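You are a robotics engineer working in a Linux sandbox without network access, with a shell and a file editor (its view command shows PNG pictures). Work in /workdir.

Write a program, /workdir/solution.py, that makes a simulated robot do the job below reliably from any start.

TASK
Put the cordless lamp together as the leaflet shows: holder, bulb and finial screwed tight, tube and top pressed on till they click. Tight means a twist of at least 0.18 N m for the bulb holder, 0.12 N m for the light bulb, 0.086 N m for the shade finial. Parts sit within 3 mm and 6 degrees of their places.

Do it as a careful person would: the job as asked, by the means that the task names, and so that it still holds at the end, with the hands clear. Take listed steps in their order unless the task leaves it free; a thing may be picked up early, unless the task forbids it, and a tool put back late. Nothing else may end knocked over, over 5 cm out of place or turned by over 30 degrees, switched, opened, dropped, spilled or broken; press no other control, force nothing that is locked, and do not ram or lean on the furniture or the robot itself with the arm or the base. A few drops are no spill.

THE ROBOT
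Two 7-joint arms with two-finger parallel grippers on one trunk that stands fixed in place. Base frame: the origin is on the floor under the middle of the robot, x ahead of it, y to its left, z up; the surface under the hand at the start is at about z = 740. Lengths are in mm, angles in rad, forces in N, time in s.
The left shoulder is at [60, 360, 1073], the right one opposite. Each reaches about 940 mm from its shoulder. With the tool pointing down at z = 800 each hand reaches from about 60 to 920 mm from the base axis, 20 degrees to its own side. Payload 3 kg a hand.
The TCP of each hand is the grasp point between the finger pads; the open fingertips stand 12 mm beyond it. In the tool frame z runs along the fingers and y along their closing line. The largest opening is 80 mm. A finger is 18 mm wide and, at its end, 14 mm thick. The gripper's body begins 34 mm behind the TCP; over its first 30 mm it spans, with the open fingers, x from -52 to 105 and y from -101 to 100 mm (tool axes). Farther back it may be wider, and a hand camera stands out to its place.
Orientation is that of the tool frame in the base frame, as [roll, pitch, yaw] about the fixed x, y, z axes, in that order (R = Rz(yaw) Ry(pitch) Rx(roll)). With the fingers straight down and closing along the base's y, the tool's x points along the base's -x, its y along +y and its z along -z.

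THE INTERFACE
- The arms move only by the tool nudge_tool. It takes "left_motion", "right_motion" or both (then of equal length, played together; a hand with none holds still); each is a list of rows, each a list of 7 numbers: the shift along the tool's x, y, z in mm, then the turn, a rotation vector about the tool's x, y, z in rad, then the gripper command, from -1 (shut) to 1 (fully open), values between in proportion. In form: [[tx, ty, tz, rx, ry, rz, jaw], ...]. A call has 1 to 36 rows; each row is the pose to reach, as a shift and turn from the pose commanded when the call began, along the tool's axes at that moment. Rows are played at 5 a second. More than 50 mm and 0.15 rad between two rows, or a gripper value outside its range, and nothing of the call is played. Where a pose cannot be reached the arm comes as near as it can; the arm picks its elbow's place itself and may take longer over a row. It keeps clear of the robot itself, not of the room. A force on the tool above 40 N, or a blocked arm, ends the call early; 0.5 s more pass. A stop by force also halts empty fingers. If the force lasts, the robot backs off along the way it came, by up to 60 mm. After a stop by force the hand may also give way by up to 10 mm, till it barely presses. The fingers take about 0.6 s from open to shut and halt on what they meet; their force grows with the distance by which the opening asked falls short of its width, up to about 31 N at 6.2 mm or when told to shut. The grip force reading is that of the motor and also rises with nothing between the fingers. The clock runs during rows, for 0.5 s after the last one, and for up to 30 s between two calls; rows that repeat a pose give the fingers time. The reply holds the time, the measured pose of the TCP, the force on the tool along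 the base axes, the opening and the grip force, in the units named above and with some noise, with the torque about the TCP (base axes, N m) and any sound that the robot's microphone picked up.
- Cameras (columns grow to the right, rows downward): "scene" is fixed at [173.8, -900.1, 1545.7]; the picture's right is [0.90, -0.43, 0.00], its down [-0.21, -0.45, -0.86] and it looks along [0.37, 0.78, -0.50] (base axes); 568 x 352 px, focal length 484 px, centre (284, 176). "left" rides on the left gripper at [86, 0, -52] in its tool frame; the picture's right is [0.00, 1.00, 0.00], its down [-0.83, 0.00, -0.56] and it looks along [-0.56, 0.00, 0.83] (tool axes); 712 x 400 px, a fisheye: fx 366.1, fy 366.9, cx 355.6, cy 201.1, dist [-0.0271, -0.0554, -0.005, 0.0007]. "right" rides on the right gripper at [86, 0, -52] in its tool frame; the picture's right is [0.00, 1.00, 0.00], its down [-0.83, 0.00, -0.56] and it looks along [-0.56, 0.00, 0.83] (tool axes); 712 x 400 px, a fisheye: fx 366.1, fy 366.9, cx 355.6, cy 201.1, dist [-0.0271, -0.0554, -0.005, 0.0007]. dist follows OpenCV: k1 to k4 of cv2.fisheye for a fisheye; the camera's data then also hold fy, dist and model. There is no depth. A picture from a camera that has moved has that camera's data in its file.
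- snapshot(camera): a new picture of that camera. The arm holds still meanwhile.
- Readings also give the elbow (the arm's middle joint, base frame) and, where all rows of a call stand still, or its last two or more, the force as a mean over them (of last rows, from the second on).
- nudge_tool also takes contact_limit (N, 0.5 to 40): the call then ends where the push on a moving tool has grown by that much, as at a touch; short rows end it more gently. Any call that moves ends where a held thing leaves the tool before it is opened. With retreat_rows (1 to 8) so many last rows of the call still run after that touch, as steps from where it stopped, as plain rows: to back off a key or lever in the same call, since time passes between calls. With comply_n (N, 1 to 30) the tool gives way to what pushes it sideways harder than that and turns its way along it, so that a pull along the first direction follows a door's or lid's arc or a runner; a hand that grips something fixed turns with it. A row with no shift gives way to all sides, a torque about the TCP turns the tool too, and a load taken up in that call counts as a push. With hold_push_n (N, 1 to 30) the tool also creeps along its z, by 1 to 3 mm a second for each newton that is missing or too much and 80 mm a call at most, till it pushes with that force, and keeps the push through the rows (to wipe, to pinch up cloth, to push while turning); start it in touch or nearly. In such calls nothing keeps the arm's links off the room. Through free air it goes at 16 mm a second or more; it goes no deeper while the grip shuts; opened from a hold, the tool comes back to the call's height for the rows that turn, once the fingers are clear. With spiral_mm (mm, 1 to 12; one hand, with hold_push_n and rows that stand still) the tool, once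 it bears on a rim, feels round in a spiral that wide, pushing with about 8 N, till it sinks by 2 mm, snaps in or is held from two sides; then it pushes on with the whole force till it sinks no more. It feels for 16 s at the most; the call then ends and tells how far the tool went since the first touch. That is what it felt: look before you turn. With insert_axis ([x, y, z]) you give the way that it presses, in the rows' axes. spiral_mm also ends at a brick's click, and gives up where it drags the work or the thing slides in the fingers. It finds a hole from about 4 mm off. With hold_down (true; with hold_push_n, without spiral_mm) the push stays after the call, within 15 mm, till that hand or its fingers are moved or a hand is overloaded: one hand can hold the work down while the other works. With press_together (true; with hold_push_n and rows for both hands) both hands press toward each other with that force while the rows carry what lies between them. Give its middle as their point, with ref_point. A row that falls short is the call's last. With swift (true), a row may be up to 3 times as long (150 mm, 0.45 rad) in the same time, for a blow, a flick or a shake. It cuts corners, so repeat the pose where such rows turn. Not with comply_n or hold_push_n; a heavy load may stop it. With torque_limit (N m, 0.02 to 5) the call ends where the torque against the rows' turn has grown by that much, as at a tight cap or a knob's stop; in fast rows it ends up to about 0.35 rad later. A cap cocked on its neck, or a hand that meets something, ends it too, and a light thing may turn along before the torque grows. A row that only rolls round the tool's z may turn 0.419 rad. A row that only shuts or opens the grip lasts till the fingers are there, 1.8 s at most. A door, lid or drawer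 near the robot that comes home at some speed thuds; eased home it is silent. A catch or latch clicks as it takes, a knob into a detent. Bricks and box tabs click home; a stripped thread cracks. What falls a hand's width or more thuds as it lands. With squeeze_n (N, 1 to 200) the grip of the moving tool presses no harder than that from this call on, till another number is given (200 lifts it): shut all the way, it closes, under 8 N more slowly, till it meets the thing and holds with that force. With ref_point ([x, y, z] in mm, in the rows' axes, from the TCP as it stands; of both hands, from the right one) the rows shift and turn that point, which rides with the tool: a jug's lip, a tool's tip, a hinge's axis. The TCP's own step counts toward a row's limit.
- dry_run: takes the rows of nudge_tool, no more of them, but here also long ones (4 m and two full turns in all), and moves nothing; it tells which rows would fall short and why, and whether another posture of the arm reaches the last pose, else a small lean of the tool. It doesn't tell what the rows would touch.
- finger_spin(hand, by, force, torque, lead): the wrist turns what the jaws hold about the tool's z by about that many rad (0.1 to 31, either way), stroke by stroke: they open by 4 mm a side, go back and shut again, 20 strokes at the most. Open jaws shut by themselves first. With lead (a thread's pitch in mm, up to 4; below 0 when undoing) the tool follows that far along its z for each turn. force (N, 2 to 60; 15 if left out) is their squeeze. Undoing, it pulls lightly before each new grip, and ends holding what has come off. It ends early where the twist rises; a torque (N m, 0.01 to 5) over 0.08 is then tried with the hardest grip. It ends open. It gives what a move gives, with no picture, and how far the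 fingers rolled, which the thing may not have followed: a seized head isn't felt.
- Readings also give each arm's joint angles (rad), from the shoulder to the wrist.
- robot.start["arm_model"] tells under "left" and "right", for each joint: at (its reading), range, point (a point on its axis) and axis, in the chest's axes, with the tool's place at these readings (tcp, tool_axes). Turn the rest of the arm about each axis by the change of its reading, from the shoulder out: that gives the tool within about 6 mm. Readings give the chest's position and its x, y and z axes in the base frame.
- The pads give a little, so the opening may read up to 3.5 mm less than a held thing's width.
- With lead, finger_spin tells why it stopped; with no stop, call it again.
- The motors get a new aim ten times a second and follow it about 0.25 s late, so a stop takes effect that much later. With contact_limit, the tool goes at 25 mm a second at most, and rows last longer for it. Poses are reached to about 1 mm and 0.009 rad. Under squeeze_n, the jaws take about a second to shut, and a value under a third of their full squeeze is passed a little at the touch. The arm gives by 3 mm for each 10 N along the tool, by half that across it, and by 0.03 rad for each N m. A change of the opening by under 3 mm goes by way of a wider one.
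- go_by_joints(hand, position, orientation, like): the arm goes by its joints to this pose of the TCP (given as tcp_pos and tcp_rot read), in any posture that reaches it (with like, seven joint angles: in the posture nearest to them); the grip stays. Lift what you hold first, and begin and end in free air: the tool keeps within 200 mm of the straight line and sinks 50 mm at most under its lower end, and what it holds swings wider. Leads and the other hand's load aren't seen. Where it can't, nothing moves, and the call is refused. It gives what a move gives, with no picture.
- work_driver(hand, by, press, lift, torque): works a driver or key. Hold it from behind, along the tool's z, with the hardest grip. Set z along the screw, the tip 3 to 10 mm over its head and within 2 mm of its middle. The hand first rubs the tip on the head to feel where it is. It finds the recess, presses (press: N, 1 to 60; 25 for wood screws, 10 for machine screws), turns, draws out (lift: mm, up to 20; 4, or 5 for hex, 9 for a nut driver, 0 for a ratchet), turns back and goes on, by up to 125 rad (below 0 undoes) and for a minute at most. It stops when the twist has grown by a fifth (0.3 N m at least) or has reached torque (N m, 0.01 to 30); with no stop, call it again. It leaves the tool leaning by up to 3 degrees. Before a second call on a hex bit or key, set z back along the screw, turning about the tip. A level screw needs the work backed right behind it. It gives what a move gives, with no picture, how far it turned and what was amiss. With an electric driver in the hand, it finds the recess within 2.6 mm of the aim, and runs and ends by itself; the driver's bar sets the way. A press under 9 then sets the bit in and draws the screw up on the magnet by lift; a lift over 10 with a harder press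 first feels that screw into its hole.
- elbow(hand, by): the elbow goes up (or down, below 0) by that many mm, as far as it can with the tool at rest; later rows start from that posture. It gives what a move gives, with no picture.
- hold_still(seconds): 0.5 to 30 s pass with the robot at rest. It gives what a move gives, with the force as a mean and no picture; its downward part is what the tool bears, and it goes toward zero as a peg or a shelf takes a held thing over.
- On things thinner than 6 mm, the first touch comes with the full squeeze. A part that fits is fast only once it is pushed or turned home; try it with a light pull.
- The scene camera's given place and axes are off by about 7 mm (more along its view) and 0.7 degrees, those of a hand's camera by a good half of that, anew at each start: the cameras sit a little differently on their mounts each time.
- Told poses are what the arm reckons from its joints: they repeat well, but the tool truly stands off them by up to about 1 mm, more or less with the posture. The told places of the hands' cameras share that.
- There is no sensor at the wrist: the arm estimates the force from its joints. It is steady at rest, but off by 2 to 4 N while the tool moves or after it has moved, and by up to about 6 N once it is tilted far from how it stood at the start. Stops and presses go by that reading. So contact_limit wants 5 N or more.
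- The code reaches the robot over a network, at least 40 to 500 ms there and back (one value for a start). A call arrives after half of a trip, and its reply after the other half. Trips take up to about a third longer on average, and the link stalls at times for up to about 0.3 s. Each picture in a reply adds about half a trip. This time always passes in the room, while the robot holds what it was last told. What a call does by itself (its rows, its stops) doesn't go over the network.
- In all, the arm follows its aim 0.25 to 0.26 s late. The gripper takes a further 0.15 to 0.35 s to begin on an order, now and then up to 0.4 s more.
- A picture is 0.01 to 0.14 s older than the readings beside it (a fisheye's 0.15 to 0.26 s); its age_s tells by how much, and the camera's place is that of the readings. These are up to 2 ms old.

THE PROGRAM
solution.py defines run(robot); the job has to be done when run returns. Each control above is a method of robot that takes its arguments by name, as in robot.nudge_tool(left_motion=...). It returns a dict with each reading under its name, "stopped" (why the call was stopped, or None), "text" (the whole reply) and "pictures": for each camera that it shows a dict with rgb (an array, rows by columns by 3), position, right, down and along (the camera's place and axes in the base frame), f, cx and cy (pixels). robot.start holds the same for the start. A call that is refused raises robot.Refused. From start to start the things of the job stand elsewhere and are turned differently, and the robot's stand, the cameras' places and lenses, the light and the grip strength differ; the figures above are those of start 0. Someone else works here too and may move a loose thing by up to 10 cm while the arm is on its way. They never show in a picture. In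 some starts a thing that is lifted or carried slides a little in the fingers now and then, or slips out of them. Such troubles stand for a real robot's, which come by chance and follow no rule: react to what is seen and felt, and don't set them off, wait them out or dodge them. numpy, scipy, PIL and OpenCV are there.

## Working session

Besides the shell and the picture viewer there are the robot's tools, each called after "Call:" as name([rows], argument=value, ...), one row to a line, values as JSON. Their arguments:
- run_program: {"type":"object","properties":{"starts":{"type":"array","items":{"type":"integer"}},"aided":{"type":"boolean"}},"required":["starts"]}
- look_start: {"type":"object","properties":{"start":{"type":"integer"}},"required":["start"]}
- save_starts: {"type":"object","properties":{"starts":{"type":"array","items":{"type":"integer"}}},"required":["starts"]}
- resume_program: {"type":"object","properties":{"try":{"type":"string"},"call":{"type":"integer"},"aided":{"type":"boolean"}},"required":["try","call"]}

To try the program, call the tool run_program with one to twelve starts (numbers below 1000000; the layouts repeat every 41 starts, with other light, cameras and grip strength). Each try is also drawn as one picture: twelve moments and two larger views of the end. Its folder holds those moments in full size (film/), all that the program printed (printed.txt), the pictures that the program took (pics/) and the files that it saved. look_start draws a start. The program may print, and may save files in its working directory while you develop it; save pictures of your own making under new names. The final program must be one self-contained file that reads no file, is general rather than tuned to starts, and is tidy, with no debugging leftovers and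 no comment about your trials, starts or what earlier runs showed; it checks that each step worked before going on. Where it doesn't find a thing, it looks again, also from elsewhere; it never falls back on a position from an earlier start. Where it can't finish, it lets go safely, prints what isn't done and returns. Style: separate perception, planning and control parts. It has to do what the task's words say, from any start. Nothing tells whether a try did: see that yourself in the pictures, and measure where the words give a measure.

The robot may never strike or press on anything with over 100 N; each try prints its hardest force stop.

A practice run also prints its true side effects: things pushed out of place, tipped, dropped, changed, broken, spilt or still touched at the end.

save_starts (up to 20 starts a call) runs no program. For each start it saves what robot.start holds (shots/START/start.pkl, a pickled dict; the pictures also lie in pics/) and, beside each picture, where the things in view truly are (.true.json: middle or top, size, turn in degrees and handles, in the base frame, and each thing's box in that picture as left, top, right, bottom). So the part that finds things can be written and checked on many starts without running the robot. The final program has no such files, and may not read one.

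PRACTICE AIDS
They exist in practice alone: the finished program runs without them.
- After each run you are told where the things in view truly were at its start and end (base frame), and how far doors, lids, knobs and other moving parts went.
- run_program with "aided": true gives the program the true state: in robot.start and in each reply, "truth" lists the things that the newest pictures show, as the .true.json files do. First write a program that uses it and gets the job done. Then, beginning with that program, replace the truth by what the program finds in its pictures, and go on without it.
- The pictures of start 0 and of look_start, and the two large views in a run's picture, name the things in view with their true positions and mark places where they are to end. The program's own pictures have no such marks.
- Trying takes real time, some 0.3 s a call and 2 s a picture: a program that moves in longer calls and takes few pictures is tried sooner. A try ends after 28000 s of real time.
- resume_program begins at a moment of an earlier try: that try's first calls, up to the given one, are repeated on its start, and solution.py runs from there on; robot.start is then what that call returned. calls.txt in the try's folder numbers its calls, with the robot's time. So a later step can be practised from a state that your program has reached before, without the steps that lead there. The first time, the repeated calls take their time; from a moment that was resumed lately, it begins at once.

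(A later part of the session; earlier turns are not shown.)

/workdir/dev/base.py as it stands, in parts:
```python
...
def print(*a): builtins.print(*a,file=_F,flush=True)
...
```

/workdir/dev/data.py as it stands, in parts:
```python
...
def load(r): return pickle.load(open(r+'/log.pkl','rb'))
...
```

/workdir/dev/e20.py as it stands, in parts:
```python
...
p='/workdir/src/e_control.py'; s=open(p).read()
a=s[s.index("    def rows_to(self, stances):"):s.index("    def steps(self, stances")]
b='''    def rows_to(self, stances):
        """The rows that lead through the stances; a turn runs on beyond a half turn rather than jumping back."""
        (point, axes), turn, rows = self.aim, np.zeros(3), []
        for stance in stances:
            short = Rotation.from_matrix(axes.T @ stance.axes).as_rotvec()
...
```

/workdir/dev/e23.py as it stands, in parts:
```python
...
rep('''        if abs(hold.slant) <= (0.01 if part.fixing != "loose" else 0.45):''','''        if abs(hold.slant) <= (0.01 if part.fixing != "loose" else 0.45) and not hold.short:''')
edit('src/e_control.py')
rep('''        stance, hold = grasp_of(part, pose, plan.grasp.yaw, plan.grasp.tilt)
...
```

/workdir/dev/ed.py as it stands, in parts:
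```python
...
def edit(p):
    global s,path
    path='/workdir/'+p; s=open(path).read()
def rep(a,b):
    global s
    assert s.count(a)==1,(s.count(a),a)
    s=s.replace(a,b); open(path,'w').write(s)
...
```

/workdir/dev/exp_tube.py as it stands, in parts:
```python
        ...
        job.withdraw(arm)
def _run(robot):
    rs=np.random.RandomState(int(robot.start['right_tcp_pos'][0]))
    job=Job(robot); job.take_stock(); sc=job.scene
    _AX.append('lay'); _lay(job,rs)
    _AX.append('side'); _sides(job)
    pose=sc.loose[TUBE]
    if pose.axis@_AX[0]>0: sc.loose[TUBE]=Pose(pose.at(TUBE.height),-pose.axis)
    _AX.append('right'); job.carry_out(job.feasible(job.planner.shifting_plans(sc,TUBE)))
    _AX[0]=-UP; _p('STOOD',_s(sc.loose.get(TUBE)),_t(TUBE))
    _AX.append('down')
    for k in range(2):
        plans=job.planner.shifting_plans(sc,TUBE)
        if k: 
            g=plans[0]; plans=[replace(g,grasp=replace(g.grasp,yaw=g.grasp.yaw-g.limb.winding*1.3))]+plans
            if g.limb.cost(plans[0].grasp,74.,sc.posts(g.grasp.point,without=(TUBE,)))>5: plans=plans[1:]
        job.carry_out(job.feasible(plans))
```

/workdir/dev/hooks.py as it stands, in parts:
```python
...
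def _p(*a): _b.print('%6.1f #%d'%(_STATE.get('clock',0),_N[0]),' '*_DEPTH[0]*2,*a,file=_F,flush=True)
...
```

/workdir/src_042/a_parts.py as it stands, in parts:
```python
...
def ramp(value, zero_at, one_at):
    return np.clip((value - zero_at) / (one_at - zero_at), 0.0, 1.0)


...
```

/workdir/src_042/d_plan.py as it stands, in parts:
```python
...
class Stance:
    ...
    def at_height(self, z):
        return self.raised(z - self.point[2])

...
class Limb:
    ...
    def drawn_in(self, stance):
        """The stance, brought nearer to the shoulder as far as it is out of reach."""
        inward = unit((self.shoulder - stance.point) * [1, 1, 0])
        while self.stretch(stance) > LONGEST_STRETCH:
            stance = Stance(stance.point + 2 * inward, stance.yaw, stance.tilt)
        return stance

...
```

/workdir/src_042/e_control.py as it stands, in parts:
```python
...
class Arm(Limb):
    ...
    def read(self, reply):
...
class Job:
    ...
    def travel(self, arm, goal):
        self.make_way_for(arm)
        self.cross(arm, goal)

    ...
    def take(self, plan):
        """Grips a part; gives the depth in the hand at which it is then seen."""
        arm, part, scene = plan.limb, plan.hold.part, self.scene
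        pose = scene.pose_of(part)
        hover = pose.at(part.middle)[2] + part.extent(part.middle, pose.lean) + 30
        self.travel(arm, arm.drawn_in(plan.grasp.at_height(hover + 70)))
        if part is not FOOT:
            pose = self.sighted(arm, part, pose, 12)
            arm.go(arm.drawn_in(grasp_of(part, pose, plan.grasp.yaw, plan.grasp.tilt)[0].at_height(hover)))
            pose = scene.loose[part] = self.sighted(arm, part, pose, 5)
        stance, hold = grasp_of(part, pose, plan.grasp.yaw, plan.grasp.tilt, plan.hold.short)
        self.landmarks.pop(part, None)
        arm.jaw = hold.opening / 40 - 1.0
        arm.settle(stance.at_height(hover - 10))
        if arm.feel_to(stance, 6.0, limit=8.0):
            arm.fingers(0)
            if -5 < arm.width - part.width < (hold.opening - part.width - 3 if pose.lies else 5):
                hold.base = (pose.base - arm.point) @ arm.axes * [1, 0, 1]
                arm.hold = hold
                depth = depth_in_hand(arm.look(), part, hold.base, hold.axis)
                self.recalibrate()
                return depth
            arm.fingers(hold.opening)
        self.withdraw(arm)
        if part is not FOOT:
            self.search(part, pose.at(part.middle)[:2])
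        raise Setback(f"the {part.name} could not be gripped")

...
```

Call:
run_program(starts=[0,3,4,6,8,13,14,15,16,19,22,27], aided=true)

```text
start 0: the program crashed; ended at 73 s after 46 calls; force stops 0; side effects: none; picture: runs/044_start0/film.png
truly, at the start (base frame, mm): seat disc middle [826.0, 554.0, 747.0], turned 2.0 degrees; pear vase middle [881.0, 281.0, 769.0], turned -6.0 degrees; spacer ring middle [567.0, 293.0, 745.0], turned -135.0 degrees; round bead middle [572.0, 374.0, 757.0], turned -81.0 degrees; gallery dish middle [785.0, 387.0, 747.0], turned -75.0 degrees; lamp shade middle [874.0, -197.0, 794.0], turned 177.0 degrees; bulb holder middle [642.0, 273.0, 756.0], turned 41.0 degrees; light bulb middle [624.0, 101.0, 770.0], turned 5.0 degrees; opal tube middle [787.0, 290.0, 785.0], turned 117.0 degrees; studded top middle [760.0, -33.0, 762.0], turned 162.0 degrees; shade finial middle [540.0, -30.0, 754.0], turned -128.0 degrees; lamp foot middle [778.0, 150.0, 816.0], turned -90.0 degrees
truly, at the end (base frame, mm): seat disc middle [826.0, 554.0, 747.0], turned 2.0 degrees; pear vase middle [881.0, 281.0, 769.0], turned -6.0 degrees; spacer ring middle [567.0, 293.0, 745.0], turned -135.0 degrees; round bead middle [572.0, 374.0, 757.0], turned -81.0 degrees; gallery dish middle [785.0, 387.0, 747.0], turned -75.0 degrees; lamp shade middle [874.0, -197.0, 794.0], turned 177.0 degrees; bulb holder middle [642.0, 273.0, 756.0], turned 41.0 degrees; light bulb middle [624.0, 101.0, 770.0], turned 5.0 degrees; opal tube middle [787.0, 290.0, 785.0], turned 117.0 degrees; studded top middle [760.0, -33.0, 762.0], turned 162.0 degrees; shade finial middle [540.0, -30.0, 754.0], turned -128.0 degrees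; lamp foot middle [778.0, 150.0, 816.0], turned -90.0 degrees; leaflet middle [1037.0, 150.0, 873.0], turned -90.0 degrees; espresso spoon middle [657.0, -437.0, 755.0], turned -90.0 degrees
Traceback (most recent call last):
  File "solution.py", line 1948, in run
    try: _run(_Spy(robot))
         ~~~~^^^^^^^^^^^^^
  File "solution.py", line 1985, in _run
    _AX.append('lay'); _lay(job,rs)
                       ~~~~^^^^^^^^
  File "solution.py", line 1969, in _lay
    job.take(plan); hold=plan.limb.hold
    ~~~~~~~~^^^^^^
  File "solution.py", line 1907, in g
    try: r=f(*a,**k)
           ~^^^^^^^^
  File "solution.py", line 1637, in take
    pose = self.sighted(arm, part, pose, 12)
  File "solution.py", line 1907, in g
    try: r=f(*a,**k)
           ~^^^^^^^^
  File "solution.py", line 1623, in sighted
    raise Setback(f"the {part.name} was not where it had been")
<run_path>.Setback: the opal tube was not where it had been

start 3: the program crashed; ended at 76 s after 50 calls; force stops 0; side effects: none; picture: runs/044_start3/film.png
truly, at the start (base frame, mm): seat disc middle [465.0, 275.0, 747.0], turned 16.0 degrees; pear vase middle [637.0, 320.0, 769.0], turned -27.0 degrees; spacer ring middle [778.0, 178.0, 745.0], turned 70.0 degrees; round bead middle [740.0, 300.0, 757.0], turned 121.0 degrees; gallery dish middle [650.0, 196.0, 747.0], turned 178.0 degrees; lamp shade middle [750.0, -327.0, 794.0], turned -167.0 degrees; bulb holder middle [547.0, 8.0, 756.0], turned 79.0 degrees; light bulb middle [583.0, -241.0, 770.0], turned -2.0 degrees; opal tube middle [480.0, 58.0, 785.0], turned 35.0 degrees; studded top middle [441.0, -355.0, 762.0], turned 10.0 degrees; shade finial middle [720.0, -181.0, 754.0], turned -123.0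 degrees; lamp foot middle [678.0, 0.0, 816.0], turned -90.0 degrees; espresso cup middle [660.0, -500.0, 768.0], turned -90.0 degrees
truly, at the end (base frame, mm): seat disc middle [465.0, 275.0, 747.0], turned 16.0 degrees; pear vase middle [637.0, 320.0, 769.0], turned -27.0 degrees; spacer ring middle [778.0, 178.0, 745.0], turned 70.0 degrees; round bead middle [740.0, 300.0, 757.0], turned 121.0 degrees; gallery dish middle [650.0, 196.0, 747.0], turned 178.0 degrees; lamp shade middle [750.0, -327.0, 794.0], turned -167.0 degrees; bulb holder middle [547.0, 8.0, 756.0], turned 79.0 degrees; light bulb middle [583.0, -241.0, 770.0], turned -2.0 degrees; opal tube middle [480.0, 58.0, 785.0], turned 35.0 degrees; studded top middle [441.0, -355.0, 762.0], turned 10.0 degrees; shade finial middle [720.0, -181.0, 754.0], turned -123.0 degrees; lamp foot middle [678.0, 0.0, 816.0], turned -90.0 degrees; espresso spoon middle [557.0, -587.0, 755.0], turned -90.0 degrees; espresso spoon middle [593.0, -587.0, 755.0], turned -90.0 degrees; espresso cup middle [660.0, -500.0, 768.0], turned -90.0 degrees; espresso cup middle [660.0, -606.0, 768.0], turned -90.0 degrees
Traceback (most recent call last):
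  File "solution.py", line 1948, in run
    try: _run(_Spy(robot))
         ~~~~^^^^^^^^^^^^^
  File "solution.py", line 1985, in _run
    _AX.append('lay'); _lay(job,rs)
                       ~~~~^^^^^^^^
  File "solution.py", line 1969, in _lay
    job.take(plan); hold=plan.limb.hold
    ~~~~~~~~^^^^^^
  File "solution.py", line 1907, in g
    try: r=f(*a,**k)
           ~^^^^^^^^
  File "solution.py", line 1637, in take
    pose = self.sighted(arm, part, pose, 12)
  File "solution.py", line 1907, in g
    try: r=f(*a,**k)
           ~^^^^^^^^
  File "solution.py", line 1623, in sighted
    raise Setback(f"the {part.name} was not where it had been")
<run_path>.Setback: the opal tube was not where it had been

start 4: the program crashed; ended at 85 s after 51 calls; force stops 0; side effects: none; picture: runs/044_start4/film.png
truly, at the start (base frame, mm): seat disc middle [755.0, 177.0, 747.0], turned 7.0 degrees; pear vase middle [603.0, 91.0, 769.0], turned 14.0 degrees; spacer ring middle [480.0, 145.0, 745.0], turned -149.0 degrees; round bead middle [734.0, -167.0, 757.0], turned -53.0 degrees; gallery dish middle [714.0, 277.0, 747.0], turned -47.0 degrees; lamp shade middle [738.0, -325.0, 794.0], turned -90.0 degrees; bulb holder middle [609.0, 191.0, 756.0], turned -153.0 degrees; light bulb middle [713.0, 95.0, 770.0], turned -160.0 degrees; opal tube middle [456.0, -8.0, 785.0], turned -111.0 degrees; studded top middle [651.0, -175.0, 762.0], turned -10.0 degrees; shade finial middle [616.0, -352.0, 754.0], turned 107.0 degrees; lamp foot middle [678.0, -50.0, 816.0], turned -90.0 degrees; espresso cup middle [660.0, -550.0, 768.0], turned -90.0 degrees
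truly, at the end (base frame, mm): seat disc middle [755.0, 177.0, 747.0], turned 7.0 degrees; pear vase middle [603.0, 91.0, 769.0], turned 14.0 degrees; spacer ring middle [480.0, 145.0, 745.0], turned -149.0 degrees; round bead middle [734.0, -167.0, 757.0], turned -53.0 degrees; gallery dish middle [714.0, 277.0, 747.0], turned -47.0 degrees; lamp shade middle [738.0, -325.0, 794.0], turned -90.0 degrees; bulb holder middle [609.0, 191.0, 756.0], turned -153.0 degrees; light bulb middle [713.0, 95.0, 770.0], turned -160.0 degrees; opal tube middle [456.0, -8.0, 785.0], turned -111.0 degrees; studded top middle [651.0, -175.0, 762.0], turned -10.0 degrees; shade finial middle [616.0, -352.0, 754.0], turned 107.0 degrees; lamp foot middle [678.0, -50.0, 816.0], turned -90.0 degrees
Traceback (most recent call last):
  File "solution.py", line 1948, in run
    try: _run(_Spy(robot))
         ~~~~^^^^^^^^^^^^^
  File "solution.py", line 1985, in _run
    _AX.append('lay'); _lay(job,rs)
                       ~~~~^^^^^^^^
  File "solution.py", line 1969, in _lay
    job.take(plan); hold=plan.limb.hold
    ~~~~~~~~^^^^^^
  File "solution.py", line 1907, in g
    try: r=f(*a,**k)
           ~^^^^^^^^
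  File "solution.py", line 1637, in take
    pose = self.sighted(arm, part, pose, 12)
  File "solution.py", line 1907, in g
    try: r=f(*a,**k)
           ~^^^^^^^^
  File "solution.py", line 1623, in sighted
    raise Setback(f"the {part.name} was not where it had been")
<run_path>.Setback: the opal tube was not where it had been

start 6: the program crashed; ended at 83 s after 47 calls; force stops 0; side effects: none; picture: runs/044_start6/film.png
truly, at the start (base frame, mm): seat disc middle [695.0, 210.0, 747.0], turned 36.0 degrees; pear vase middle [793.0, 353.0, 769.0], turned -86.0 degrees; spacer ring middle [518.0, 424.0, 745.0], turned -83.0 degrees; round bead middle [710.0, 501.0, 757.0], turned 121.0 degrees; gallery dish middle [494.0, -36.0, 747.0], turned 20.0 degrees; lamp shade middle [738.0, -225.0, 794.0], turned -90.0 degrees; bulb holder middle [527.0, 257.0, 756.0], turned 99.0 degrees; light bulb middle [546.0, -143.0, 770.0], turned 97.0 degrees; opal tube middle [568.0, -362.0, 785.0], turned 73.0 degrees; studded top middle [535.0, -215.0, 762.0], turned 77.0 degrees; shade finial middle [721.0, -104.0, 754.0], turned -15.0 degrees; lamp foot middle [678.0, 50.0, 816.0], turned -90.0 degrees; espresso cup middle [660.0, -450.0, 768.0], turned -90.0 degrees; leaflet middle [937.0, 50.0, 873.0], turned -90.0 degrees; sugar pot lid middle [743.0, -482.0, 753.0], turned -90.0 degrees
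truly, at the end (base frame, mm): seat disc middle [695.0, 210.0, 747.0], turned 36.0 degrees; pear vase middle [793.0, 353.0, 769.0], turned -86.0 degrees; spacer ring middle [518.0, 424.0, 745.0], turned -83.0 degrees; round bead middle [710.0, 501.0, 757.0], turned 121.0 degrees; gallery dish middle [494.0, -36.0, 747.0], turned 20.0 degrees; lamp shade middle [738.0, -225.0, 794.0], turned -90.0 degrees; bulb holder middle [527.0, 257.0, 756.0], turned 99.0 degrees; light bulb middle [546.0, -143.0, 770.0], turned 97.0 degrees; opal tube middle [568.0, -362.0, 785.0], turned 73.0 degrees; studded top middle [535.0, -215.0, 762.0], turned 77.0 degrees; shade finial middle [721.0, -104.0, 754.0], turned -15.0 degrees; espresso cup middle [660.0, -450.0, 768.0], turned -90.0 degrees; espresso spoon middle [557.0, -537.0, 755.0], turned -90.0 degrees; espresso spoon middle [593.0, -537.0, 755.0], turned -90.0 degrees; espresso cup middle [660.0, -556.0, 768.0], turned -90.0 degrees; sugar pot lid middle [743.0, -482.0, 753.0], turned -90.0 degrees
Traceback (most recent call last):
  File "solution.py", line 1948, in run
    try: _run(_Spy(robot))
         ~~~~^^^^^^^^^^^^^
  File "solution.py", line 1985, in _run
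    _AX.append('lay'); _lay(job,rs)
                       ~~~~^^^^^^^^
  File "solution.py", line 1969, in _lay
    job.take(plan); hold=plan.limb.hold
    ~~~~~~~~^^^^^^
  File "solution.py", line 1907, in g
    try: r=f(*a,**k)
           ~^^^^^^^^
  File "solution.py", line 1637, in take
    pose = self.sighted(arm, part, pose, 12)
  File "solution.py", line 1907, in g
    try: r=f(*a,**k)
           ~^^^^^^^^
  File "solution.py", line 1623, in sighted
    raise Setback(f"the {part.name} was not where it had been")
<run_path>.Setback: the opal tube was not where it had been

start 8: the program crashed; ended at 76 s after 48 calls; force stops 0; side effects: none; picture: runs/044_start8/film.png
truly, at the start (base frame, mm): seat disc middle [431.0, 178.0, 747.0], turned 103.0 degrees; pear vase middle [650.0, 585.0, 769.0], turned 161.0 degrees; spacer ring middle [751.0, 386.0, 745.0], turned 128.0 degrees; round bead middle [649.0, 22.0, 757.0], turned -89.0 degrees; gallery dish middle [614.0, 295.0, 747.0], turned -131.0 degrees; lamp shade middle [824.0, -205.0, 794.0], turned 19.0 degrees; bulb holder middle [598.0, 421.0, 756.0], turned -85.0 degrees; light bulb middle [600.0, -81.0, 770.0], turned 157.0 degrees; opal tube middle [560.0, 147.0, 785.0], turned 162.0 degrees; studded top middle [448.0, -50.0, 762.0], turned -169.0 degrees; shade finial middle [470.0, 57.0, 754.0], turned 112.0 degrees; lamp foot middle [678.0, 150.0, 816.0], turned -90.0 degrees; espresso cup middle [660.0, -350.0, 768.0], turned -90.0 degrees
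truly, at the end (base frame, mm): seat disc middle [431.0, 178.0, 747.0], turned 103.0 degrees; pear vase middle [650.0, 585.0, 769.0], turned 161.0 degrees; spacer ring middle [751.0, 386.0, 745.0], turned 128.0 degrees; round bead middle [649.0, 22.0, 757.0], turned -89.0 degrees; gallery dish middle [614.0, 295.0, 747.0], turned -131.0 degrees; lamp shade middle [824.0, -205.0, 794.0], turned 19.0 degrees; bulb holder middle [598.0, 421.0, 756.0], turned -85.0 degrees; light bulb middle [600.0, -81.0, 770.0], turned 157.0 degrees; opal tube middle [560.0, 147.0, 785.0], turned 162.0 degrees; studded top middle [448.0, -50.0, 762.0], turned -169.0 degrees; shade finial middle [470.0, 57.0, 754.0], turned 112.0 degrees; lamp foot middle [678.0, 150.0, 816.0], turned -90.0 degrees; espresso spoon middle [557.0, -437.0, 755.0], turned -90.0 degrees; espresso spoon middle [593.0, -437.0, 755.0], turned -90.0 degrees; espresso cup middle [660.0, -456.0, 768.0], turned -90.0 degrees; leaflet middle [915.0, 172.0, 873.0], turned -93.0 degrees
Traceback (most recent call last):
  File "solution.py", line 1948, in run
    try: _run(_Spy(robot))
         ~~~~^^^^^^^^^^^^^
  File "solution.py", line 1985, in _run
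    _AX.append('lay'); _lay(job,rs)
                       ~~~~^^^^^^^^
  File "solution.py", line 1969, in _lay
    job.take(plan); hold=plan.limb.hold
    ~~~~~~~~^^^^^^
  File "solution.py", line 1907, in g
    try: r=f(*a,**k)
           ~^^^^^^^^
  File "solution.py", line 1637, in take
    pose = self.sighted(arm, part, pose, 12)
  File "solution.py", line 1907, in g
    try: r=f(*a,**k)
           ~^^^^^^^^
  File "solution.py", line 1623, in sighted
    raise Setback(f"the {part.name} was not where it had been")
<run_path>.Setback: the opal tube was not where it had been

start 13: the program crashed; ended at 82 s after 51 calls; force stops 0; side effects: none; picture: runs/044_start13/film.png
truly, at the start (base frame, mm): seat disc middle [481.0, -127.0, 747.0], turned 140.0 degrees; pear vase middle [554.0, 226.0, 769.0], turned 123.0 degrees; spacer ring middle [841.0, 282.0, 745.0], turned 31.0 degrees; round bead middle [604.0, 108.0, 757.0], turned -61.0 degrees; gallery dish middle [650.0, 355.0, 747.0], turned -22.0 degrees; lamp shade middle [709.0, -347.0, 794.0], turned 144.0 degrees; bulb holder middle [643.0, 209.0, 756.0], turned -72.0 degrees; light bulb middle [495.0, -208.0, 770.0], turned 139.0 degrees; opal tube middle [650.0, -173.0, 785.0], turned 6.0 degrees; studded top middle [427.0, -376.0, 762.0], turned -108.0 degrees; shade finial middle [389.0, -206.0, 754.0], turned -97.0 degrees; lamp foot middle [678.0, -50.0, 816.0], turned -90.0 degrees; leaflet middle [937.0, -50.0, 873.0], turned -90.0 degrees
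truly, at the end (base frame, mm): seat disc middle [481.0, -127.0, 747.0], turned 140.0 degrees; pear vase middle [554.0, 226.0, 769.0], turned 123.0 degrees; spacer ring middle [841.0, 282.0, 745.0], turned 31.0 degrees; round bead middle [604.0, 108.0, 757.0], turned -61.0 degrees; gallery dish middle [650.0, 355.0, 747.0], turned -22.0 degrees; lamp shade middle [709.0, -347.0, 794.0], turned 144.0 degrees; bulb holder middle [643.0, 209.0, 756.0], turned -72.0 degrees; light bulb middle [495.0, -208.0, 770.0], turned 139.0 degrees; opal tube middle [650.0, -173.0, 785.0], turned 6.0 degrees; studded top middle [427.0, -376.0, 762.0], turned -108.0 degrees; shade finial middle [389.0, -206.0, 754.0], turned -97.0 degrees; lamp foot middle [678.0, -50.0, 816.0], turned -90.0 degrees; espresso cup middle [660.0, -550.0, 768.0], turned -90.0 degrees; leaflet middle [937.0, -50.0, 873.0], turned -90.0 degrees; sugar pot lid middle [743.0, -582.0, 753.0], turned -90.0 degrees; espresso spoon middle [593.0, -637.0, 755.0], turned -90.0 degrees
Traceback (most recent call last):
  File "solution.py", line 1948, in run
    try: _run(_Spy(robot))
         ~~~~^^^^^^^^^^^^^
  File "solution.py", line 1985, in _run
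    _AX.append('lay'); _lay(job,rs)
                       ~~~~^^^^^^^^
  File "solution.py", line 1969, in _lay
    job.take(plan); hold=plan.limb.hold
    ~~~~~~~~^^^^^^
  File "solution.py", line 1907, in g
    try: r=f(*a,**k)
           ~^^^^^^^^
  File "solution.py", line 1637, in take
    pose = self.sighted(arm, part, pose, 12)
  File "solution.py", line 1907, in g
    try: r=f(*a,**k)
           ~^^^^^^^^
  File "solution.py", line 1623, in sighted
    raise Setback(f"the {part.name} was not where it had been")
<run_path>.Setback: the opal tube was not where it had been

start 14: the program crashed; ended at 86 s after 50 calls; force stops 0; side effects: none; picture: runs/044_start14/film.png
truly, at the start (base frame, mm): seat disc middle [691.0, 304.0, 747.0], turned 61.0 degrees; pear vase middle [617.0, 582.0, 769.0], turned 115.0 degrees; spacer ring middle [591.0, 439.0, 745.0], turned -138.0 degrees; round bead middle [666.0, 414.0, 757.0], turned -74.0 degrees; gallery dish middle [496.0, 372.0, 747.0], turned 13.0 degrees; lamp shade middle [712.0, -152.0, 794.0], turned -168.0 degrees; bulb holder middle [618.0, 313.0, 756.0], turned 25.0 degrees; light bulb middle [662.0, 14.0, 770.0], turned 73.0 degrees; opal tube middle [489.0, 275.0, 785.0], turned -156.0 degrees; studded top middle [438.0, -32.0, 762.0], turned -78.0 degrees; shade finial middle [484.0, -166.0, 754.0], turned 117.0 degrees; lamp foot middle [678.0, 150.0, 816.0], turned -90.0 degrees; espresso cup middle [660.0, -350.0, 768.0], turned -90.0 degrees
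truly, at the end (base frame, mm): seat disc middle [691.0, 304.0, 747.0], turned 61.0 degrees; pear vase middle [617.0, 582.0, 769.0], turned 115.0 degrees; spacer ring middle [591.0, 439.0, 745.0], turned -138.0 degrees; round bead middle [666.0, 414.0, 757.0], turned -74.0 degrees; gallery dish middle [496.0, 372.0, 747.0], turned 13.0 degrees; lamp shade middle [712.0, -152.0, 794.0], turned -168.0 degrees; bulb holder middle [618.0, 313.0, 756.0], turned 25.0 degrees; light bulb middle [662.0, 14.0, 770.0], turned 73.0 degrees; opal tube middle [489.0, 275.0, 785.0], turned -156.0 degrees; studded top middle [438.0, -32.0, 762.0], turned -78.0 degrees; shade finial middle [484.0, -166.0, 754.0], turned 117.0 degrees; lamp foot middle [678.0, 150.0, 816.0], turned -90.0 degrees; espresso spoon middle [557.0, -437.0, 755.0], turned -90.0 degrees; espresso spoon middle [593.0, -437.0, 755.0], turned -90.0 degrees; espresso cup middle [660.0, -456.0, 768.0], turned -90.0 degrees; espresso cup middle [660.0, -350.0, 768.0], turned -90.0 degrees
Traceback (most recent call last):
  File "solution.py", line 1948, in run
    try: _run(_Spy(robot))
         ~~~~^^^^^^^^^^^^^
  File "solution.py", line 1985, in _run
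    _AX.append('lay'); _lay(job,rs)
                       ~~~~^^^^^^^^
  File "solution.py", line 1969, in _lay
    job.take(plan); hold=plan.limb.hold
    ~~~~~~~~^^^^^^
  File "solution.py", line 1907, in g
    try: r=f(*a,**k)
           ~^^^^^^^^
  File "solution.py", line 1637, in take
    pose = self.sighted(arm, part, pose, 12)
  File "solution.py", line 1907, in g
    try: r=f(*a,**k)
           ~^^^^^^^^
  File "solution.py", line 1623, in sighted
    raise Setback(f"the {part.name} was not where it had been")
<run_path>.Setback: the opal tube was not where it had been

start 15: the program crashed; ended at 71 s after 45 calls; force stops 0; side effects: none; picture: runs/044_start15/film.png
truly, at the start (base frame, mm): seat disc middle [471.0, 56.0, 747.0], turned 55.0 degrees; pear vase middle [637.0, 232.0, 769.0], turned 97.0 degrees; spacer ring middle [553.0, 308.0, 745.0], turned -65.0 degrees; round bead middle [690.0, 426.0, 757.0], turned 178.0 degrees; gallery dish middle [831.0, 332.0, 747.0], turned -60.0 degrees; lamp shade middle [707.0, -258.0, 794.0], turned -71.0 degrees; bulb holder middle [636.0, 348.0, 756.0], turned -74.0 degrees; light bulb middle [527.0, -21.0, 770.0], turned 44.0 degrees; opal tube middle [710.0, -79.0, 785.0], turned 96.0 degrees; studded top middle [542.0, -223.0, 762.0], turned 87.0 degrees; shade finial middle [519.0, -147.0, 754.0], turned 137.0 degrees; lamp foot middle [678.0, 50.0, 816.0], turned -90.0 degrees; espresso cup middle [660.0, -450.0, 768.0], turned -90.0 degrees; sugar pot lid middle [743.0, -482.0, 753.0], turned -90.0 degrees; leaflet middle [937.0, 50.0, 873.0], turned -90.0 degrees; espresso spoon middle [593.0, -537.0, 755.0], turned -90.0 degrees
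truly, at the end (base frame, mm): seat disc middle [471.0, 56.0, 747.0], turned 55.0 degrees; pear vase middle [637.0, 232.0, 769.0], turned 97.0 degrees; spacer ring middle [553.0, 308.0, 745.0], turned -65.0 degrees; round bead middle [690.0, 426.0, 757.0], turned 178.0 degrees; gallery dish middle [831.0, 332.0, 747.0], turned -60.0 degrees; lamp shade middle [707.0, -258.0, 794.0], turned -71.0 degrees; bulb holder middle [636.0, 348.0, 756.0], turned -74.0 degrees; light bulb middle [527.0, -21.0, 770.0], turned 44.0 degrees; opal tube middle [710.0, -79.0, 785.0], turned 96.0 degrees; studded top middle [542.0, -223.0, 762.0], turned 87.0 degrees; shade finial middle [519.0, -147.0, 754.0], turned 137.0 degrees; lamp foot middle [678.0, 50.0, 816.0], turned -90.0 degrees; leaflet middle [937.0, 50.0, 873.0], turned -90.0 degrees; espresso cup middle [660.0, -450.0, 768.0], turned -90.0 degrees; sugar pot lid middle [743.0, -482.0, 753.0], turned -90.0 degrees; espresso cup middle [660.0, -556.0, 768.0], turned -90.0 degrees
Traceback (most recent call last):
  File "solution.py", line 1948, in run
    try: _run(_Spy(robot))
         ~~~~^^^^^^^^^^^^^
  File "solution.py", line 1985, in _run
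    _AX.append('lay'); _lay(job,rs)
                       ~~~~^^^^^^^^
  File "solution.py", line 1969, in _lay
    job.take(plan); hold=plan.limb.hold
    ~~~~~~~~^^^^^^
  File "solution.py", line 1907, in g
    try: r=f(*a,**k)
           ~^^^^^^^^
  File "solution.py", line 1637, in take
    pose = self.sighted(arm, part, pose, 12)
  File "solution.py", line 1907, in g
    try: r=f(*a,**k)
           ~^^^^^^^^
  File "solution.py", line 1623, in sighted
    raise Setback(f"the {part.name} was not where it had been")
<run_path>.Setback: the opal tube was not where it had been

start 16: the program crashed; ended at 69 s after 47 calls; force stops 0; side effects: none; picture: runs/044_start16/film.png
truly, at the start (base frame, mm): seat disc middle [507.0, -4.0, 747.0], turned -82.0 degrees; pear vase middle [727.0, 168.0, 769.0], turned 90.0 degrees; spacer ring middle [666.0, 250.0, 745.0], turned 19.0 degrees; round bead middle [558.0, 112.0, 757.0], turned 26.0 degrees; gallery dish middle [743.0, 388.0, 747.0], turned 126.0 degrees; lamp shade middle [806.0, -291.0, 794.0], turned -100.0 degrees; bulb holder middle [839.0, 312.0, 756.0], turned 31.0 degrees; light bulb middle [456.0, -113.0, 770.0], turned 63.0 degrees; opal tube middle [642.0, -313.0, 785.0], turned -4.0 degrees; studded top middle [592.0, -409.0, 762.0], turned -132.0 degrees; shade finial middle [686.0, -150.0, 754.0], turned 110.0 degrees; lamp foot middle [678.0, 0.0, 816.0], turned -90.0 degrees; espresso cup middle [660.0, -500.0, 768.0], turned -90.0 degrees; sugar pot lid middle [743.0, -532.0, 753.0], turned -90.0 degrees; leaflet middle [881.0, 54.0, 873.0], turned -90.0 degrees; espresso spoon middle [593.0, -587.0, 755.0], turned -90.0 degrees
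truly, at the end (base frame, mm): seat disc middle [507.0, -4.0, 747.0], turned -82.0 degrees; pear vase middle [727.0, 168.0, 769.0], turned 90.0 degrees; spacer ring middle [666.0, 250.0, 745.0], turned 19.0 degrees; round bead middle [558.0, 112.0, 757.0], turned 26.0 degrees; gallery dish middle [743.0, 388.0, 747.0], turned 126.0 degrees; lamp shade middle [806.0, -291.0, 794.0], turned -100.0 degrees; bulb holder middle [839.0, 312.0, 756.0], turned 31.0 degrees; light bulb middle [456.0, -113.0, 770.0], turned 63.0 degrees; opal tube middle [642.0, -313.0, 785.0], turned -4.0 degrees; studded top middle [592.0, -409.0, 762.0], turned -132.0 degrees; shade finial middle [686.0, -150.0, 754.0], turned 110.0 degrees; espresso cup middle [660.0, -500.0, 768.0], turned -90.0 degrees; espresso spoon middle [593.0, -587.0, 755.0], turned -90.0 degrees; sugar pot lid middle [743.0, -532.0, 753.0], turned -90.0 degrees; espresso spoon middle [557.0, -587.0, 755.0], turned -90.0 degrees; espresso cup middle [660.0, -606.0, 768.0], turned -90.0 degrees
Traceback (most recent call last):
  File "solution.py", line 1948, in run
    try: _run(_Spy(robot))
         ~~~~^^^^^^^^^^^^^
  File "solution.py", line 1985, in _run
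    _AX.append('lay'); _lay(job,rs)
                       ~~~~^^^^^^^^
  File "solution.py", line 1969, in _lay
    job.take(plan); hold=plan.limb.hold
    ~~~~~~~~^^^^^^
  File "solution.py", line 1907, in g
    try: r=f(*a,**k)
           ~^^^^^^^^
  File "solution.py", line 1637, in take
    pose = self.sighted(arm, part, pose, 12)
  File "solution.py", line 1907, in g
    try: r=f(*a,**k)
           ~^^^^^^^^
  File "solution.py", line 1623, in sighted
    raise Setback(f"the {part.name} was not where it had been")
<run_path>.Setback: the opal tube was not where it had been

start 19: the program crashed; ended at 71 s after 45 calls; force stops 0; side effects: none; picture: runs/044_start19/film.png
truly, at the start (base frame, mm): seat disc middle [559.0, 69.0, 747.0], turned -83.0 degrees; pear vase middle [688.0, 192.0, 769.0], turned 92.0 degrees; spacer ring middle [644.0, 68.0, 745.0], turned 20.0 degrees; round bead middle [804.0, 268.0, 757.0], turned -47.0 degrees; gallery dish middle [535.0, 239.0, 747.0], turned -97.0 degrees; lamp shade middle [688.0, -380.0, 794.0], turned -87.0 degrees; bulb holder middle [565.0, 163.0, 756.0], turned -177.0 degrees; light bulb middle [692.0, -169.0, 770.0], turned 75.0 degrees; opal tube middle [531.0, -135.0, 785.0], turned -24.0 degrees; studded top middle [511.0, -265.0, 762.0], turned 53.0 degrees; shade finial middle [836.0, 10.0, 754.0], turned -108.0 degrees; lamp foot middle [728.0, -50.0, 816.0], turned -90.0 degrees; espresso cup middle [710.0, -550.0, 768.0], turned -90.0 degrees
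truly, at the end (base frame, mm): seat disc middle [559.0, 69.0, 747.0], turned -83.0 degrees; pear vase middle [688.0, 192.0, 769.0], turned 92.0 degrees; spacer ring middle [644.0, 68.0, 745.0], turned 20.0 degrees; round bead middle [804.0, 268.0, 757.0], turned -47.0 degrees; gallery dish middle [535.0, 239.0, 747.0], turned -97.0 degrees; lamp shade middle [688.0, -380.0, 794.0], turned -87.0 degrees; bulb holder middle [565.0, 163.0, 756.0], turned -177.0 degrees; light bulb middle [692.0, -169.0, 770.0], turned 75.0 degrees; opal tube middle [531.0, -135.0, 785.0], turned -24.0 degrees; studded top middle [511.0, -265.0, 762.0], turned 53.0 degrees; shade finial middle [836.0, 10.0, 754.0], turned -108.0 degrees; lamp foot middle [728.0, -50.0, 816.0], turned -90.0 degrees; espresso cup middle [710.0, -550.0, 768.0], turned -90.0 degrees
Traceback (most recent call last):
  File "solution.py", line 1948, in run
    try: _run(_Spy(robot))
         ~~~~^^^^^^^^^^^^^
  File "solution.py", line 1985, in _run
    _AX.append('lay'); _lay(job,rs)
                       ~~~~^^^^^^^^
  File "solution.py", line 1969, in _lay
    job.take(plan); hold=plan.limb.hold
    ~~~~~~~~^^^^^^
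  File "solution.py", line 1907, in g
    try: r=f(*a,**k)
           ~^^^^^^^^
  File "solution.py", line 1637, in take
    pose = self.sighted(arm, part, pose, 12)
  File "solution.py", line 1907, in g
    try: r=f(*a,**k)
           ~^^^^^^^^
  File "solution.py", line 1623, in sighted
    raise Setback(f"the {part.name} was not where it had been")
<run_path>.Setback: the opal tube was not where it had been

start 22: the program crashed; ended at 82 s after 51 calls; force stops 0; side effects: none; picture: runs/044_start22/film.png
truly, at the start (base frame, mm): seat disc middle [681.0, 205.0, 747.0], turned 33.0 degrees; pear vase middle [800.0, 284.0, 769.0], turned 79.0 degrees; spacer ring middle [591.0, 247.0, 745.0], turned 50.0 degrees; round bead middle [699.0, 371.0, 757.0], turned -11.0 degrees; gallery dish middle [582.0, 141.0, 747.0], turned -70.0 degrees; lamp shade middle [785.0, -268.0, 794.0], turned 4.0 degrees; bulb holder middle [453.0, 287.0, 756.0], turned 3.0 degrees; light bulb middle [826.0, 170.0, 770.0], turned -31.0 degrees; opal tube middle [484.0, -96.0, 785.0], turned 64.0 degrees; studded top middle [579.0, -346.0, 762.0], turned -180.0 degrees; shade finial middle [593.0, -142.0, 754.0], turned 152.0 degrees; lamp foot middle [728.0, 50.0, 816.0], turned -90.0 degrees; espresso cup middle [710.0, -450.0, 768.0], turned -90.0 degrees
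truly, at the end (base frame, mm): seat disc middle [681.0, 205.0, 747.0], turned 33.0 degrees; pear vase middle [800.0, 284.0, 769.0], turned 79.0 degrees; spacer ring middle [591.0, 247.0, 745.0], turned 50.0 degrees; round bead middle [699.0, 371.0, 757.0], turned -11.0 degrees; gallery dish middle [582.0, 141.0, 747.0], turned -70.0 degrees; lamp shade middle [785.0, -268.0, 794.0], turned 4.0 degrees; bulb holder middle [453.0, 287.0, 756.0], turned 3.0 degrees; light bulb middle [826.0, 170.0, 770.0], turned -31.0 degrees; opal tube middle [484.0, -96.0, 785.0], turned 64.0 degrees; studded top middle [579.0, -346.0, 762.0], turned -180.0 degrees; shade finial middle [593.0, -142.0, 754.0], turned 152.0 degrees; lamp foot middle [728.0, 50.0, 816.0], turned -90.0 degrees; espresso cup middle [710.0, -450.0, 768.0], turned -90.0 degrees; espresso spoon middle [607.0, -537.0, 755.0], turned -90.0 degrees; espresso spoon middle [643.0, -537.0, 755.0], turned -90.0 degrees
Traceback (most recent call last):
  File "solution.py", line 1948, in run
    try: _run(_Spy(robot))
         ~~~~^^^^^^^^^^^^^
  File "solution.py", line 1985, in _run
    _AX.append('lay'); _lay(job,rs)
                       ~~~~^^^^^^^^
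  File "solution.py", line 1969, in _lay
    job.take(plan); hold=plan.limb.hold
    ~~~~~~~~^^^^^^
  File "solution.py", line 1907, in g
    try: r=f(*a,**k)
           ~^^^^^^^^
  File "solution.py", line 1637, in take
    pose = self.sighted(arm, part, pose, 12)
  File "solution.py", line 1907, in g
    try: r=f(*a,**k)
           ~^^^^^^^^
  File "solution.py", line 1623, in sighted
    raise Setback(f"the {part.name} was not where it had been")
<run_path>.Setback: the opal tube was not where it had been

start 27: the program crashed; ended at 75 s after 47 calls; force stops 0; side effects: none; picture: runs/044_start27/film.png
truly, at the start (base frame, mm): seat disc middle [705.0, 205.0, 747.0], turned 47.0 degrees; pear vase middle [872.0, 212.0, 769.0], turned 116.0 degrees; spacer ring middle [554.0, 201.0, 745.0], turned -79.0 degrees; round bead middle [765.0, 94.0, 757.0], turned 67.0 degrees; gallery dish middle [510.0, -12.0, 747.0], turned -175.0 degrees; lamp shade middle [662.0, -283.0, 794.0], turned -93.0 degrees; bulb holder middle [634.0, 102.0, 756.0], turned -167.0 degrees; light bulb middle [417.0, -204.0, 770.0], turned -95.0 degrees; opal tube middle [558.0, -440.0, 785.0], turned 171.0 degrees; studded top middle [452.0, -111.0, 762.0], turned 89.0 degrees; shade finial middle [442.0, -257.0, 754.0], turned -119.0 degrees; espresso cup middle [660.0, -550.0, 768.0], turned -90.0 degrees; lamp foot middle [678.0, -50.0, 816.0], turned -90.0 degrees; sugar pot lid middle [743.0, -582.0, 753.0], turned -90.0 degrees; espresso spoon middle [593.0, -637.0, 755.0], turned -90.0 degrees; espresso spoon middle [557.0, -637.0, 755.0], turned -90.0 degrees
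truly, at the end (base frame, mm): seat disc middle [705.0, 205.0, 747.0], turned 47.0 degrees; pear vase middle [872.0, 212.0, 769.0], turned 116.0 degrees; spacer ring middle [554.0, 201.0, 745.0], turned -79.0 degrees; round bead middle [765.0, 94.0, 757.0], turned 67.0 degrees; gallery dish middle [510.0, -12.0, 747.0], turned -175.0 degrees; lamp shade middle [662.0, -283.0, 794.0], turned -93.0 degrees; bulb holder middle [634.0, 102.0, 756.0], turned -167.0 degrees; light bulb middle [417.0, -204.0, 770.0], turned -95.0 degrees; opal tube middle [558.0, -440.0, 785.0], turned 171.0 degrees; studded top middle [452.0, -111.0, 762.0], turned 89.0 degrees; shade finial middle [442.0, -257.0, 754.0], turned -119.0 degrees; espresso cup middle [660.0, -550.0, 768.0], turned -90.0 degrees; espresso spoon middle [557.0, -637.0, 755.0], turned -90.0 degrees; espresso spoon middle [593.0, -637.0, 755.0], turned -90.0 degrees; espresso cup middle [660.0, -656.0, 768.0], turned -90.0 degrees; sugar pot lid middle [743.0, -582.0, 753.0], turned -90.0 degrees
Traceback (most recent call last):
  File "solution.py", line 1948, in run
    try: _run(_Spy(robot))
         ~~~~^^^^^^^^^^^^^
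  File "solution.py", line 1985, in _run
    _AX.append('lay'); _lay(job,rs)
                       ~~~~^^^^^^^^
  File "solution.py", line 1969, in _lay
    job.take(plan); hold=plan.limb.hold
    ~~~~~~~~^^^^^^
  File "solution.py", line 1907, in g
    try: r=f(*a,**k)
           ~^^^^^^^^
  File "solution.py", line 1637, in take
    pose = self.sighted(arm, part, pose, 12)
  File "solution.py", line 1907, in g
    try: r=f(*a,**k)
           ~^^^^^^^^
  File "solution.py", line 1623, in sighted
    raise Setback(f"the {part.name} was not where it had been")
<run_path>.Setback: the opal tube was not where it had been
```

```bash
cd /workdir; grep -h "> take" runs/044_*/out.txt | cut -c1-120; grep -h -A3 "> take" runs/044_start4/out.txt | cut -c1-150; python3 - <<'E'
import pickle,cv2,numpy as np
ims=[]
for s in (0,4,13,19):
    L=pickle.load(open('runs/044_start%d/log.pkl'%s,'rb')); p=[p for p in L if 'sighted' in p['tag'] and 'search' not in p['tag']][0]
    ims.append(cv2.resize(p['rgb'][...,::-1],(534,300)))
cv2.imwrite('view/a.png',np.vstack([np.hstack(ims[:2]),np.hstack(ims[2:])]))
E
```

```text
  56.2 #34  > take plan(opal tube left c8.7 <[787.3 289.7 817.8] y-66 t-45> -> [480. 160.] y-85 t45)
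  58.5 #36  > take plan(opal tube left c9.7 <[ 648.8 -173.3  818. ] y-27 t-38> -> [460.  80.] y-65 t52)
  62.3 #36  > take plan(opal tube left c8.4 <[489.2 274.3 817.8] y64 t-45> -> [440. 220.] y-110 t45)
  46.7 #33  > take plan(opal tube right c8.5 <[710.1 -78.5 817.8] y-37 t-45> -> [ 480. -360.] y0 t45)
  44.0 #33  > take plan(opal tube right c8.6 <[ 642.4 -312.8  817.8] y-70 t-45> -> [ 500. -280.] y10 t45)
  45.6 #33  > take plan(opal tube right c8.3 <[ 531.2 -133.5  818. ] y-49 t-38> -> [ 480. -100.] y92 t52)
  58.2 #36  > take plan(opal tube left c8.2 <[485.2 -98.  817.8] y-122 t-45> -> [480. -40.] y-104 t45)
  46.1 #33  > take plan(opal tube right c8.9 <[ 558.8 -439.9  818. ] y66 t-38> -> [ 480. -360.] y-90 t52)
  57.4 #36  > take plan(opal tube left c8.4 <[480.4  58.2 817.8] y-111 t-45> -> [460. 120.] y-121 t45)
  59.5 #36  > take plan(opal tube left c7.9 <[455.6  -7.7 818. ] y-118 t-38> -> [440.   0.] y-43 t52)
  51.2 #33  > take plan(opal tube right c8.4 <[ 566.9 -362.2  818. ] y-75 t-38> -> [ 560. -360.] y-30 t52)
  57.8 #36  > take plan(opal tube left c8.4 <[560.2 147.8 818. ] y52 t-38> -> [460. 340.] y-33 t52)
  59.5 #36  > take plan(opal tube left c7.9 <[455.6  -7.7 818. ] y-118 t-38> -> [440.   0.] y-43 t52)
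  64.9 #37    . l 19  [455.9  -7.7 929.9] F [-0.5, -3.5, -0.9] w 80.0 0.0 j1.01,0.22,-0.43 e256  
  64.9 #37    > sighted left opal tube <[455.6  -7.7 740. ] lean 0 head 0> 12
  66.5 #39      . l 3  [455.6  -7.2 952.8] F [0.5, -2.2, -1.3] w 80.0 0.0 j1.01,0.17,-0.43 e271  
```

View /workdir/view/a.png

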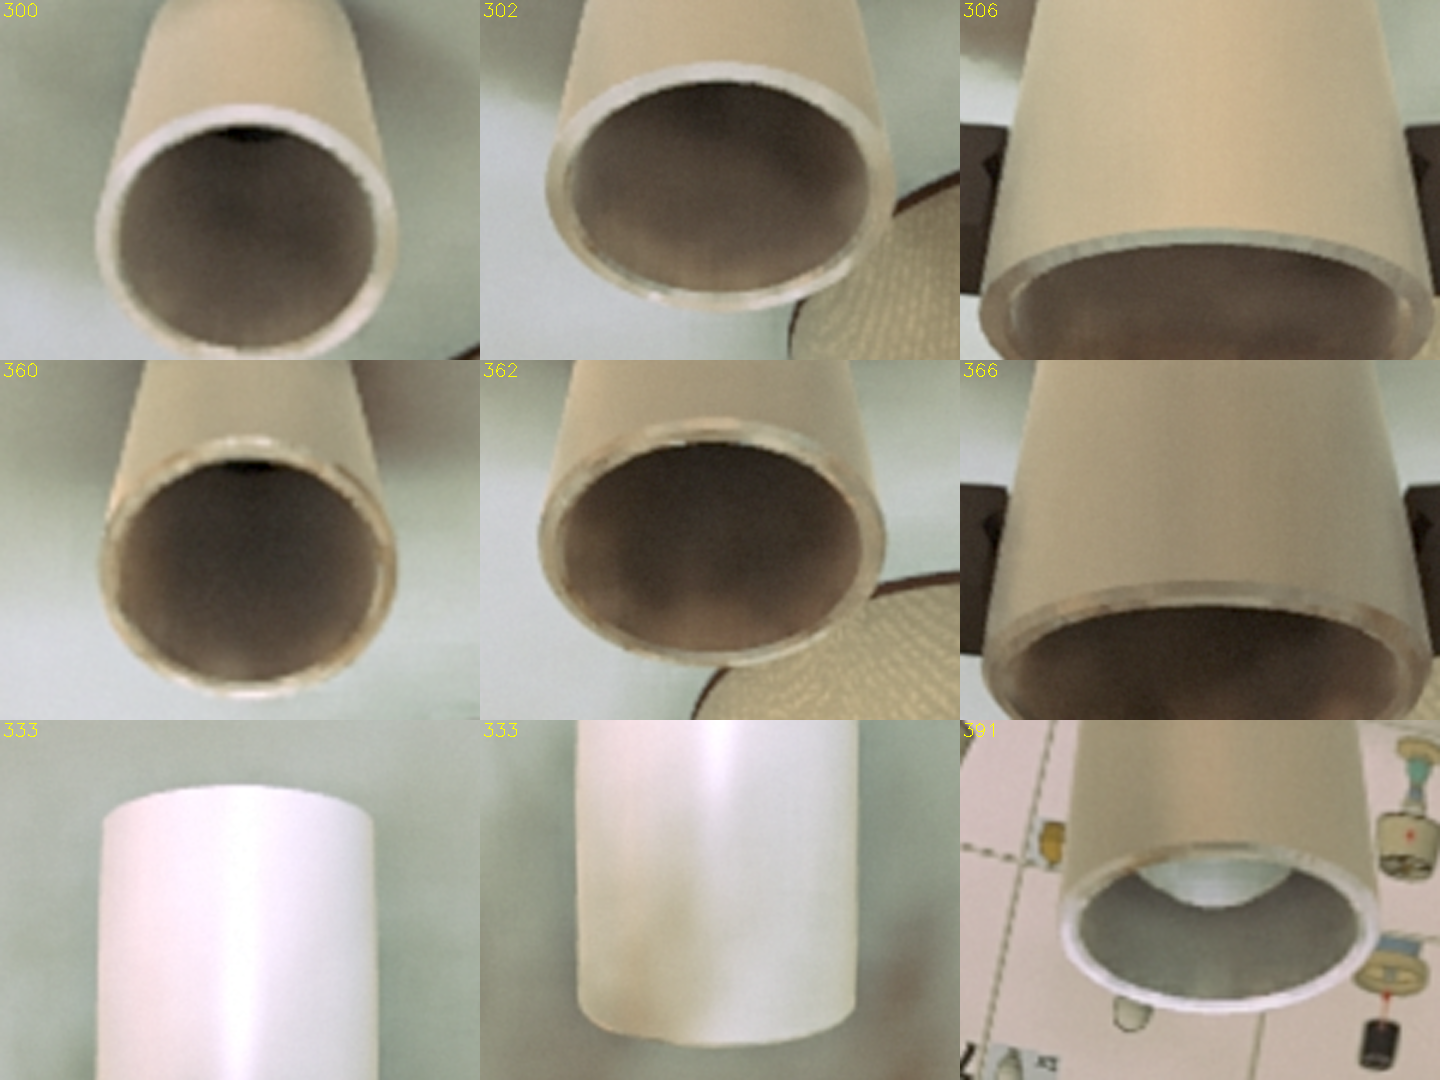

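```bash
cd /workdir/dev; python3 - <<'E'
from ed import *
edit('src/e_control.py')
rep('''        self.travel(arm, arm.drawn_in(plan.grasp.at_height(hover + 70)))
''','''        in_frame = 70 * ramp(plan.grasp.tilt, -0.6, -0.2)       # a hand that leans back sees less of what is under it
        self.travel(arm, arm.drawn_in(plan.grasp.at_height(hover + in_frame)))
''')
edit('dev/exp_tube.py')
rep('def _run(robot):','def _exp(robot):')
s=open('exp_tube.py').read()+'''
def _run(robot):
    try: _exp(robot)
    except Exception: _p(_tb.format_exc()); print('failed')
'''
open('exp_tube.py','w').write(s)
E
cd ..; python3 dev/build.py hooks exp_tube
```

```text
2003 lines
```

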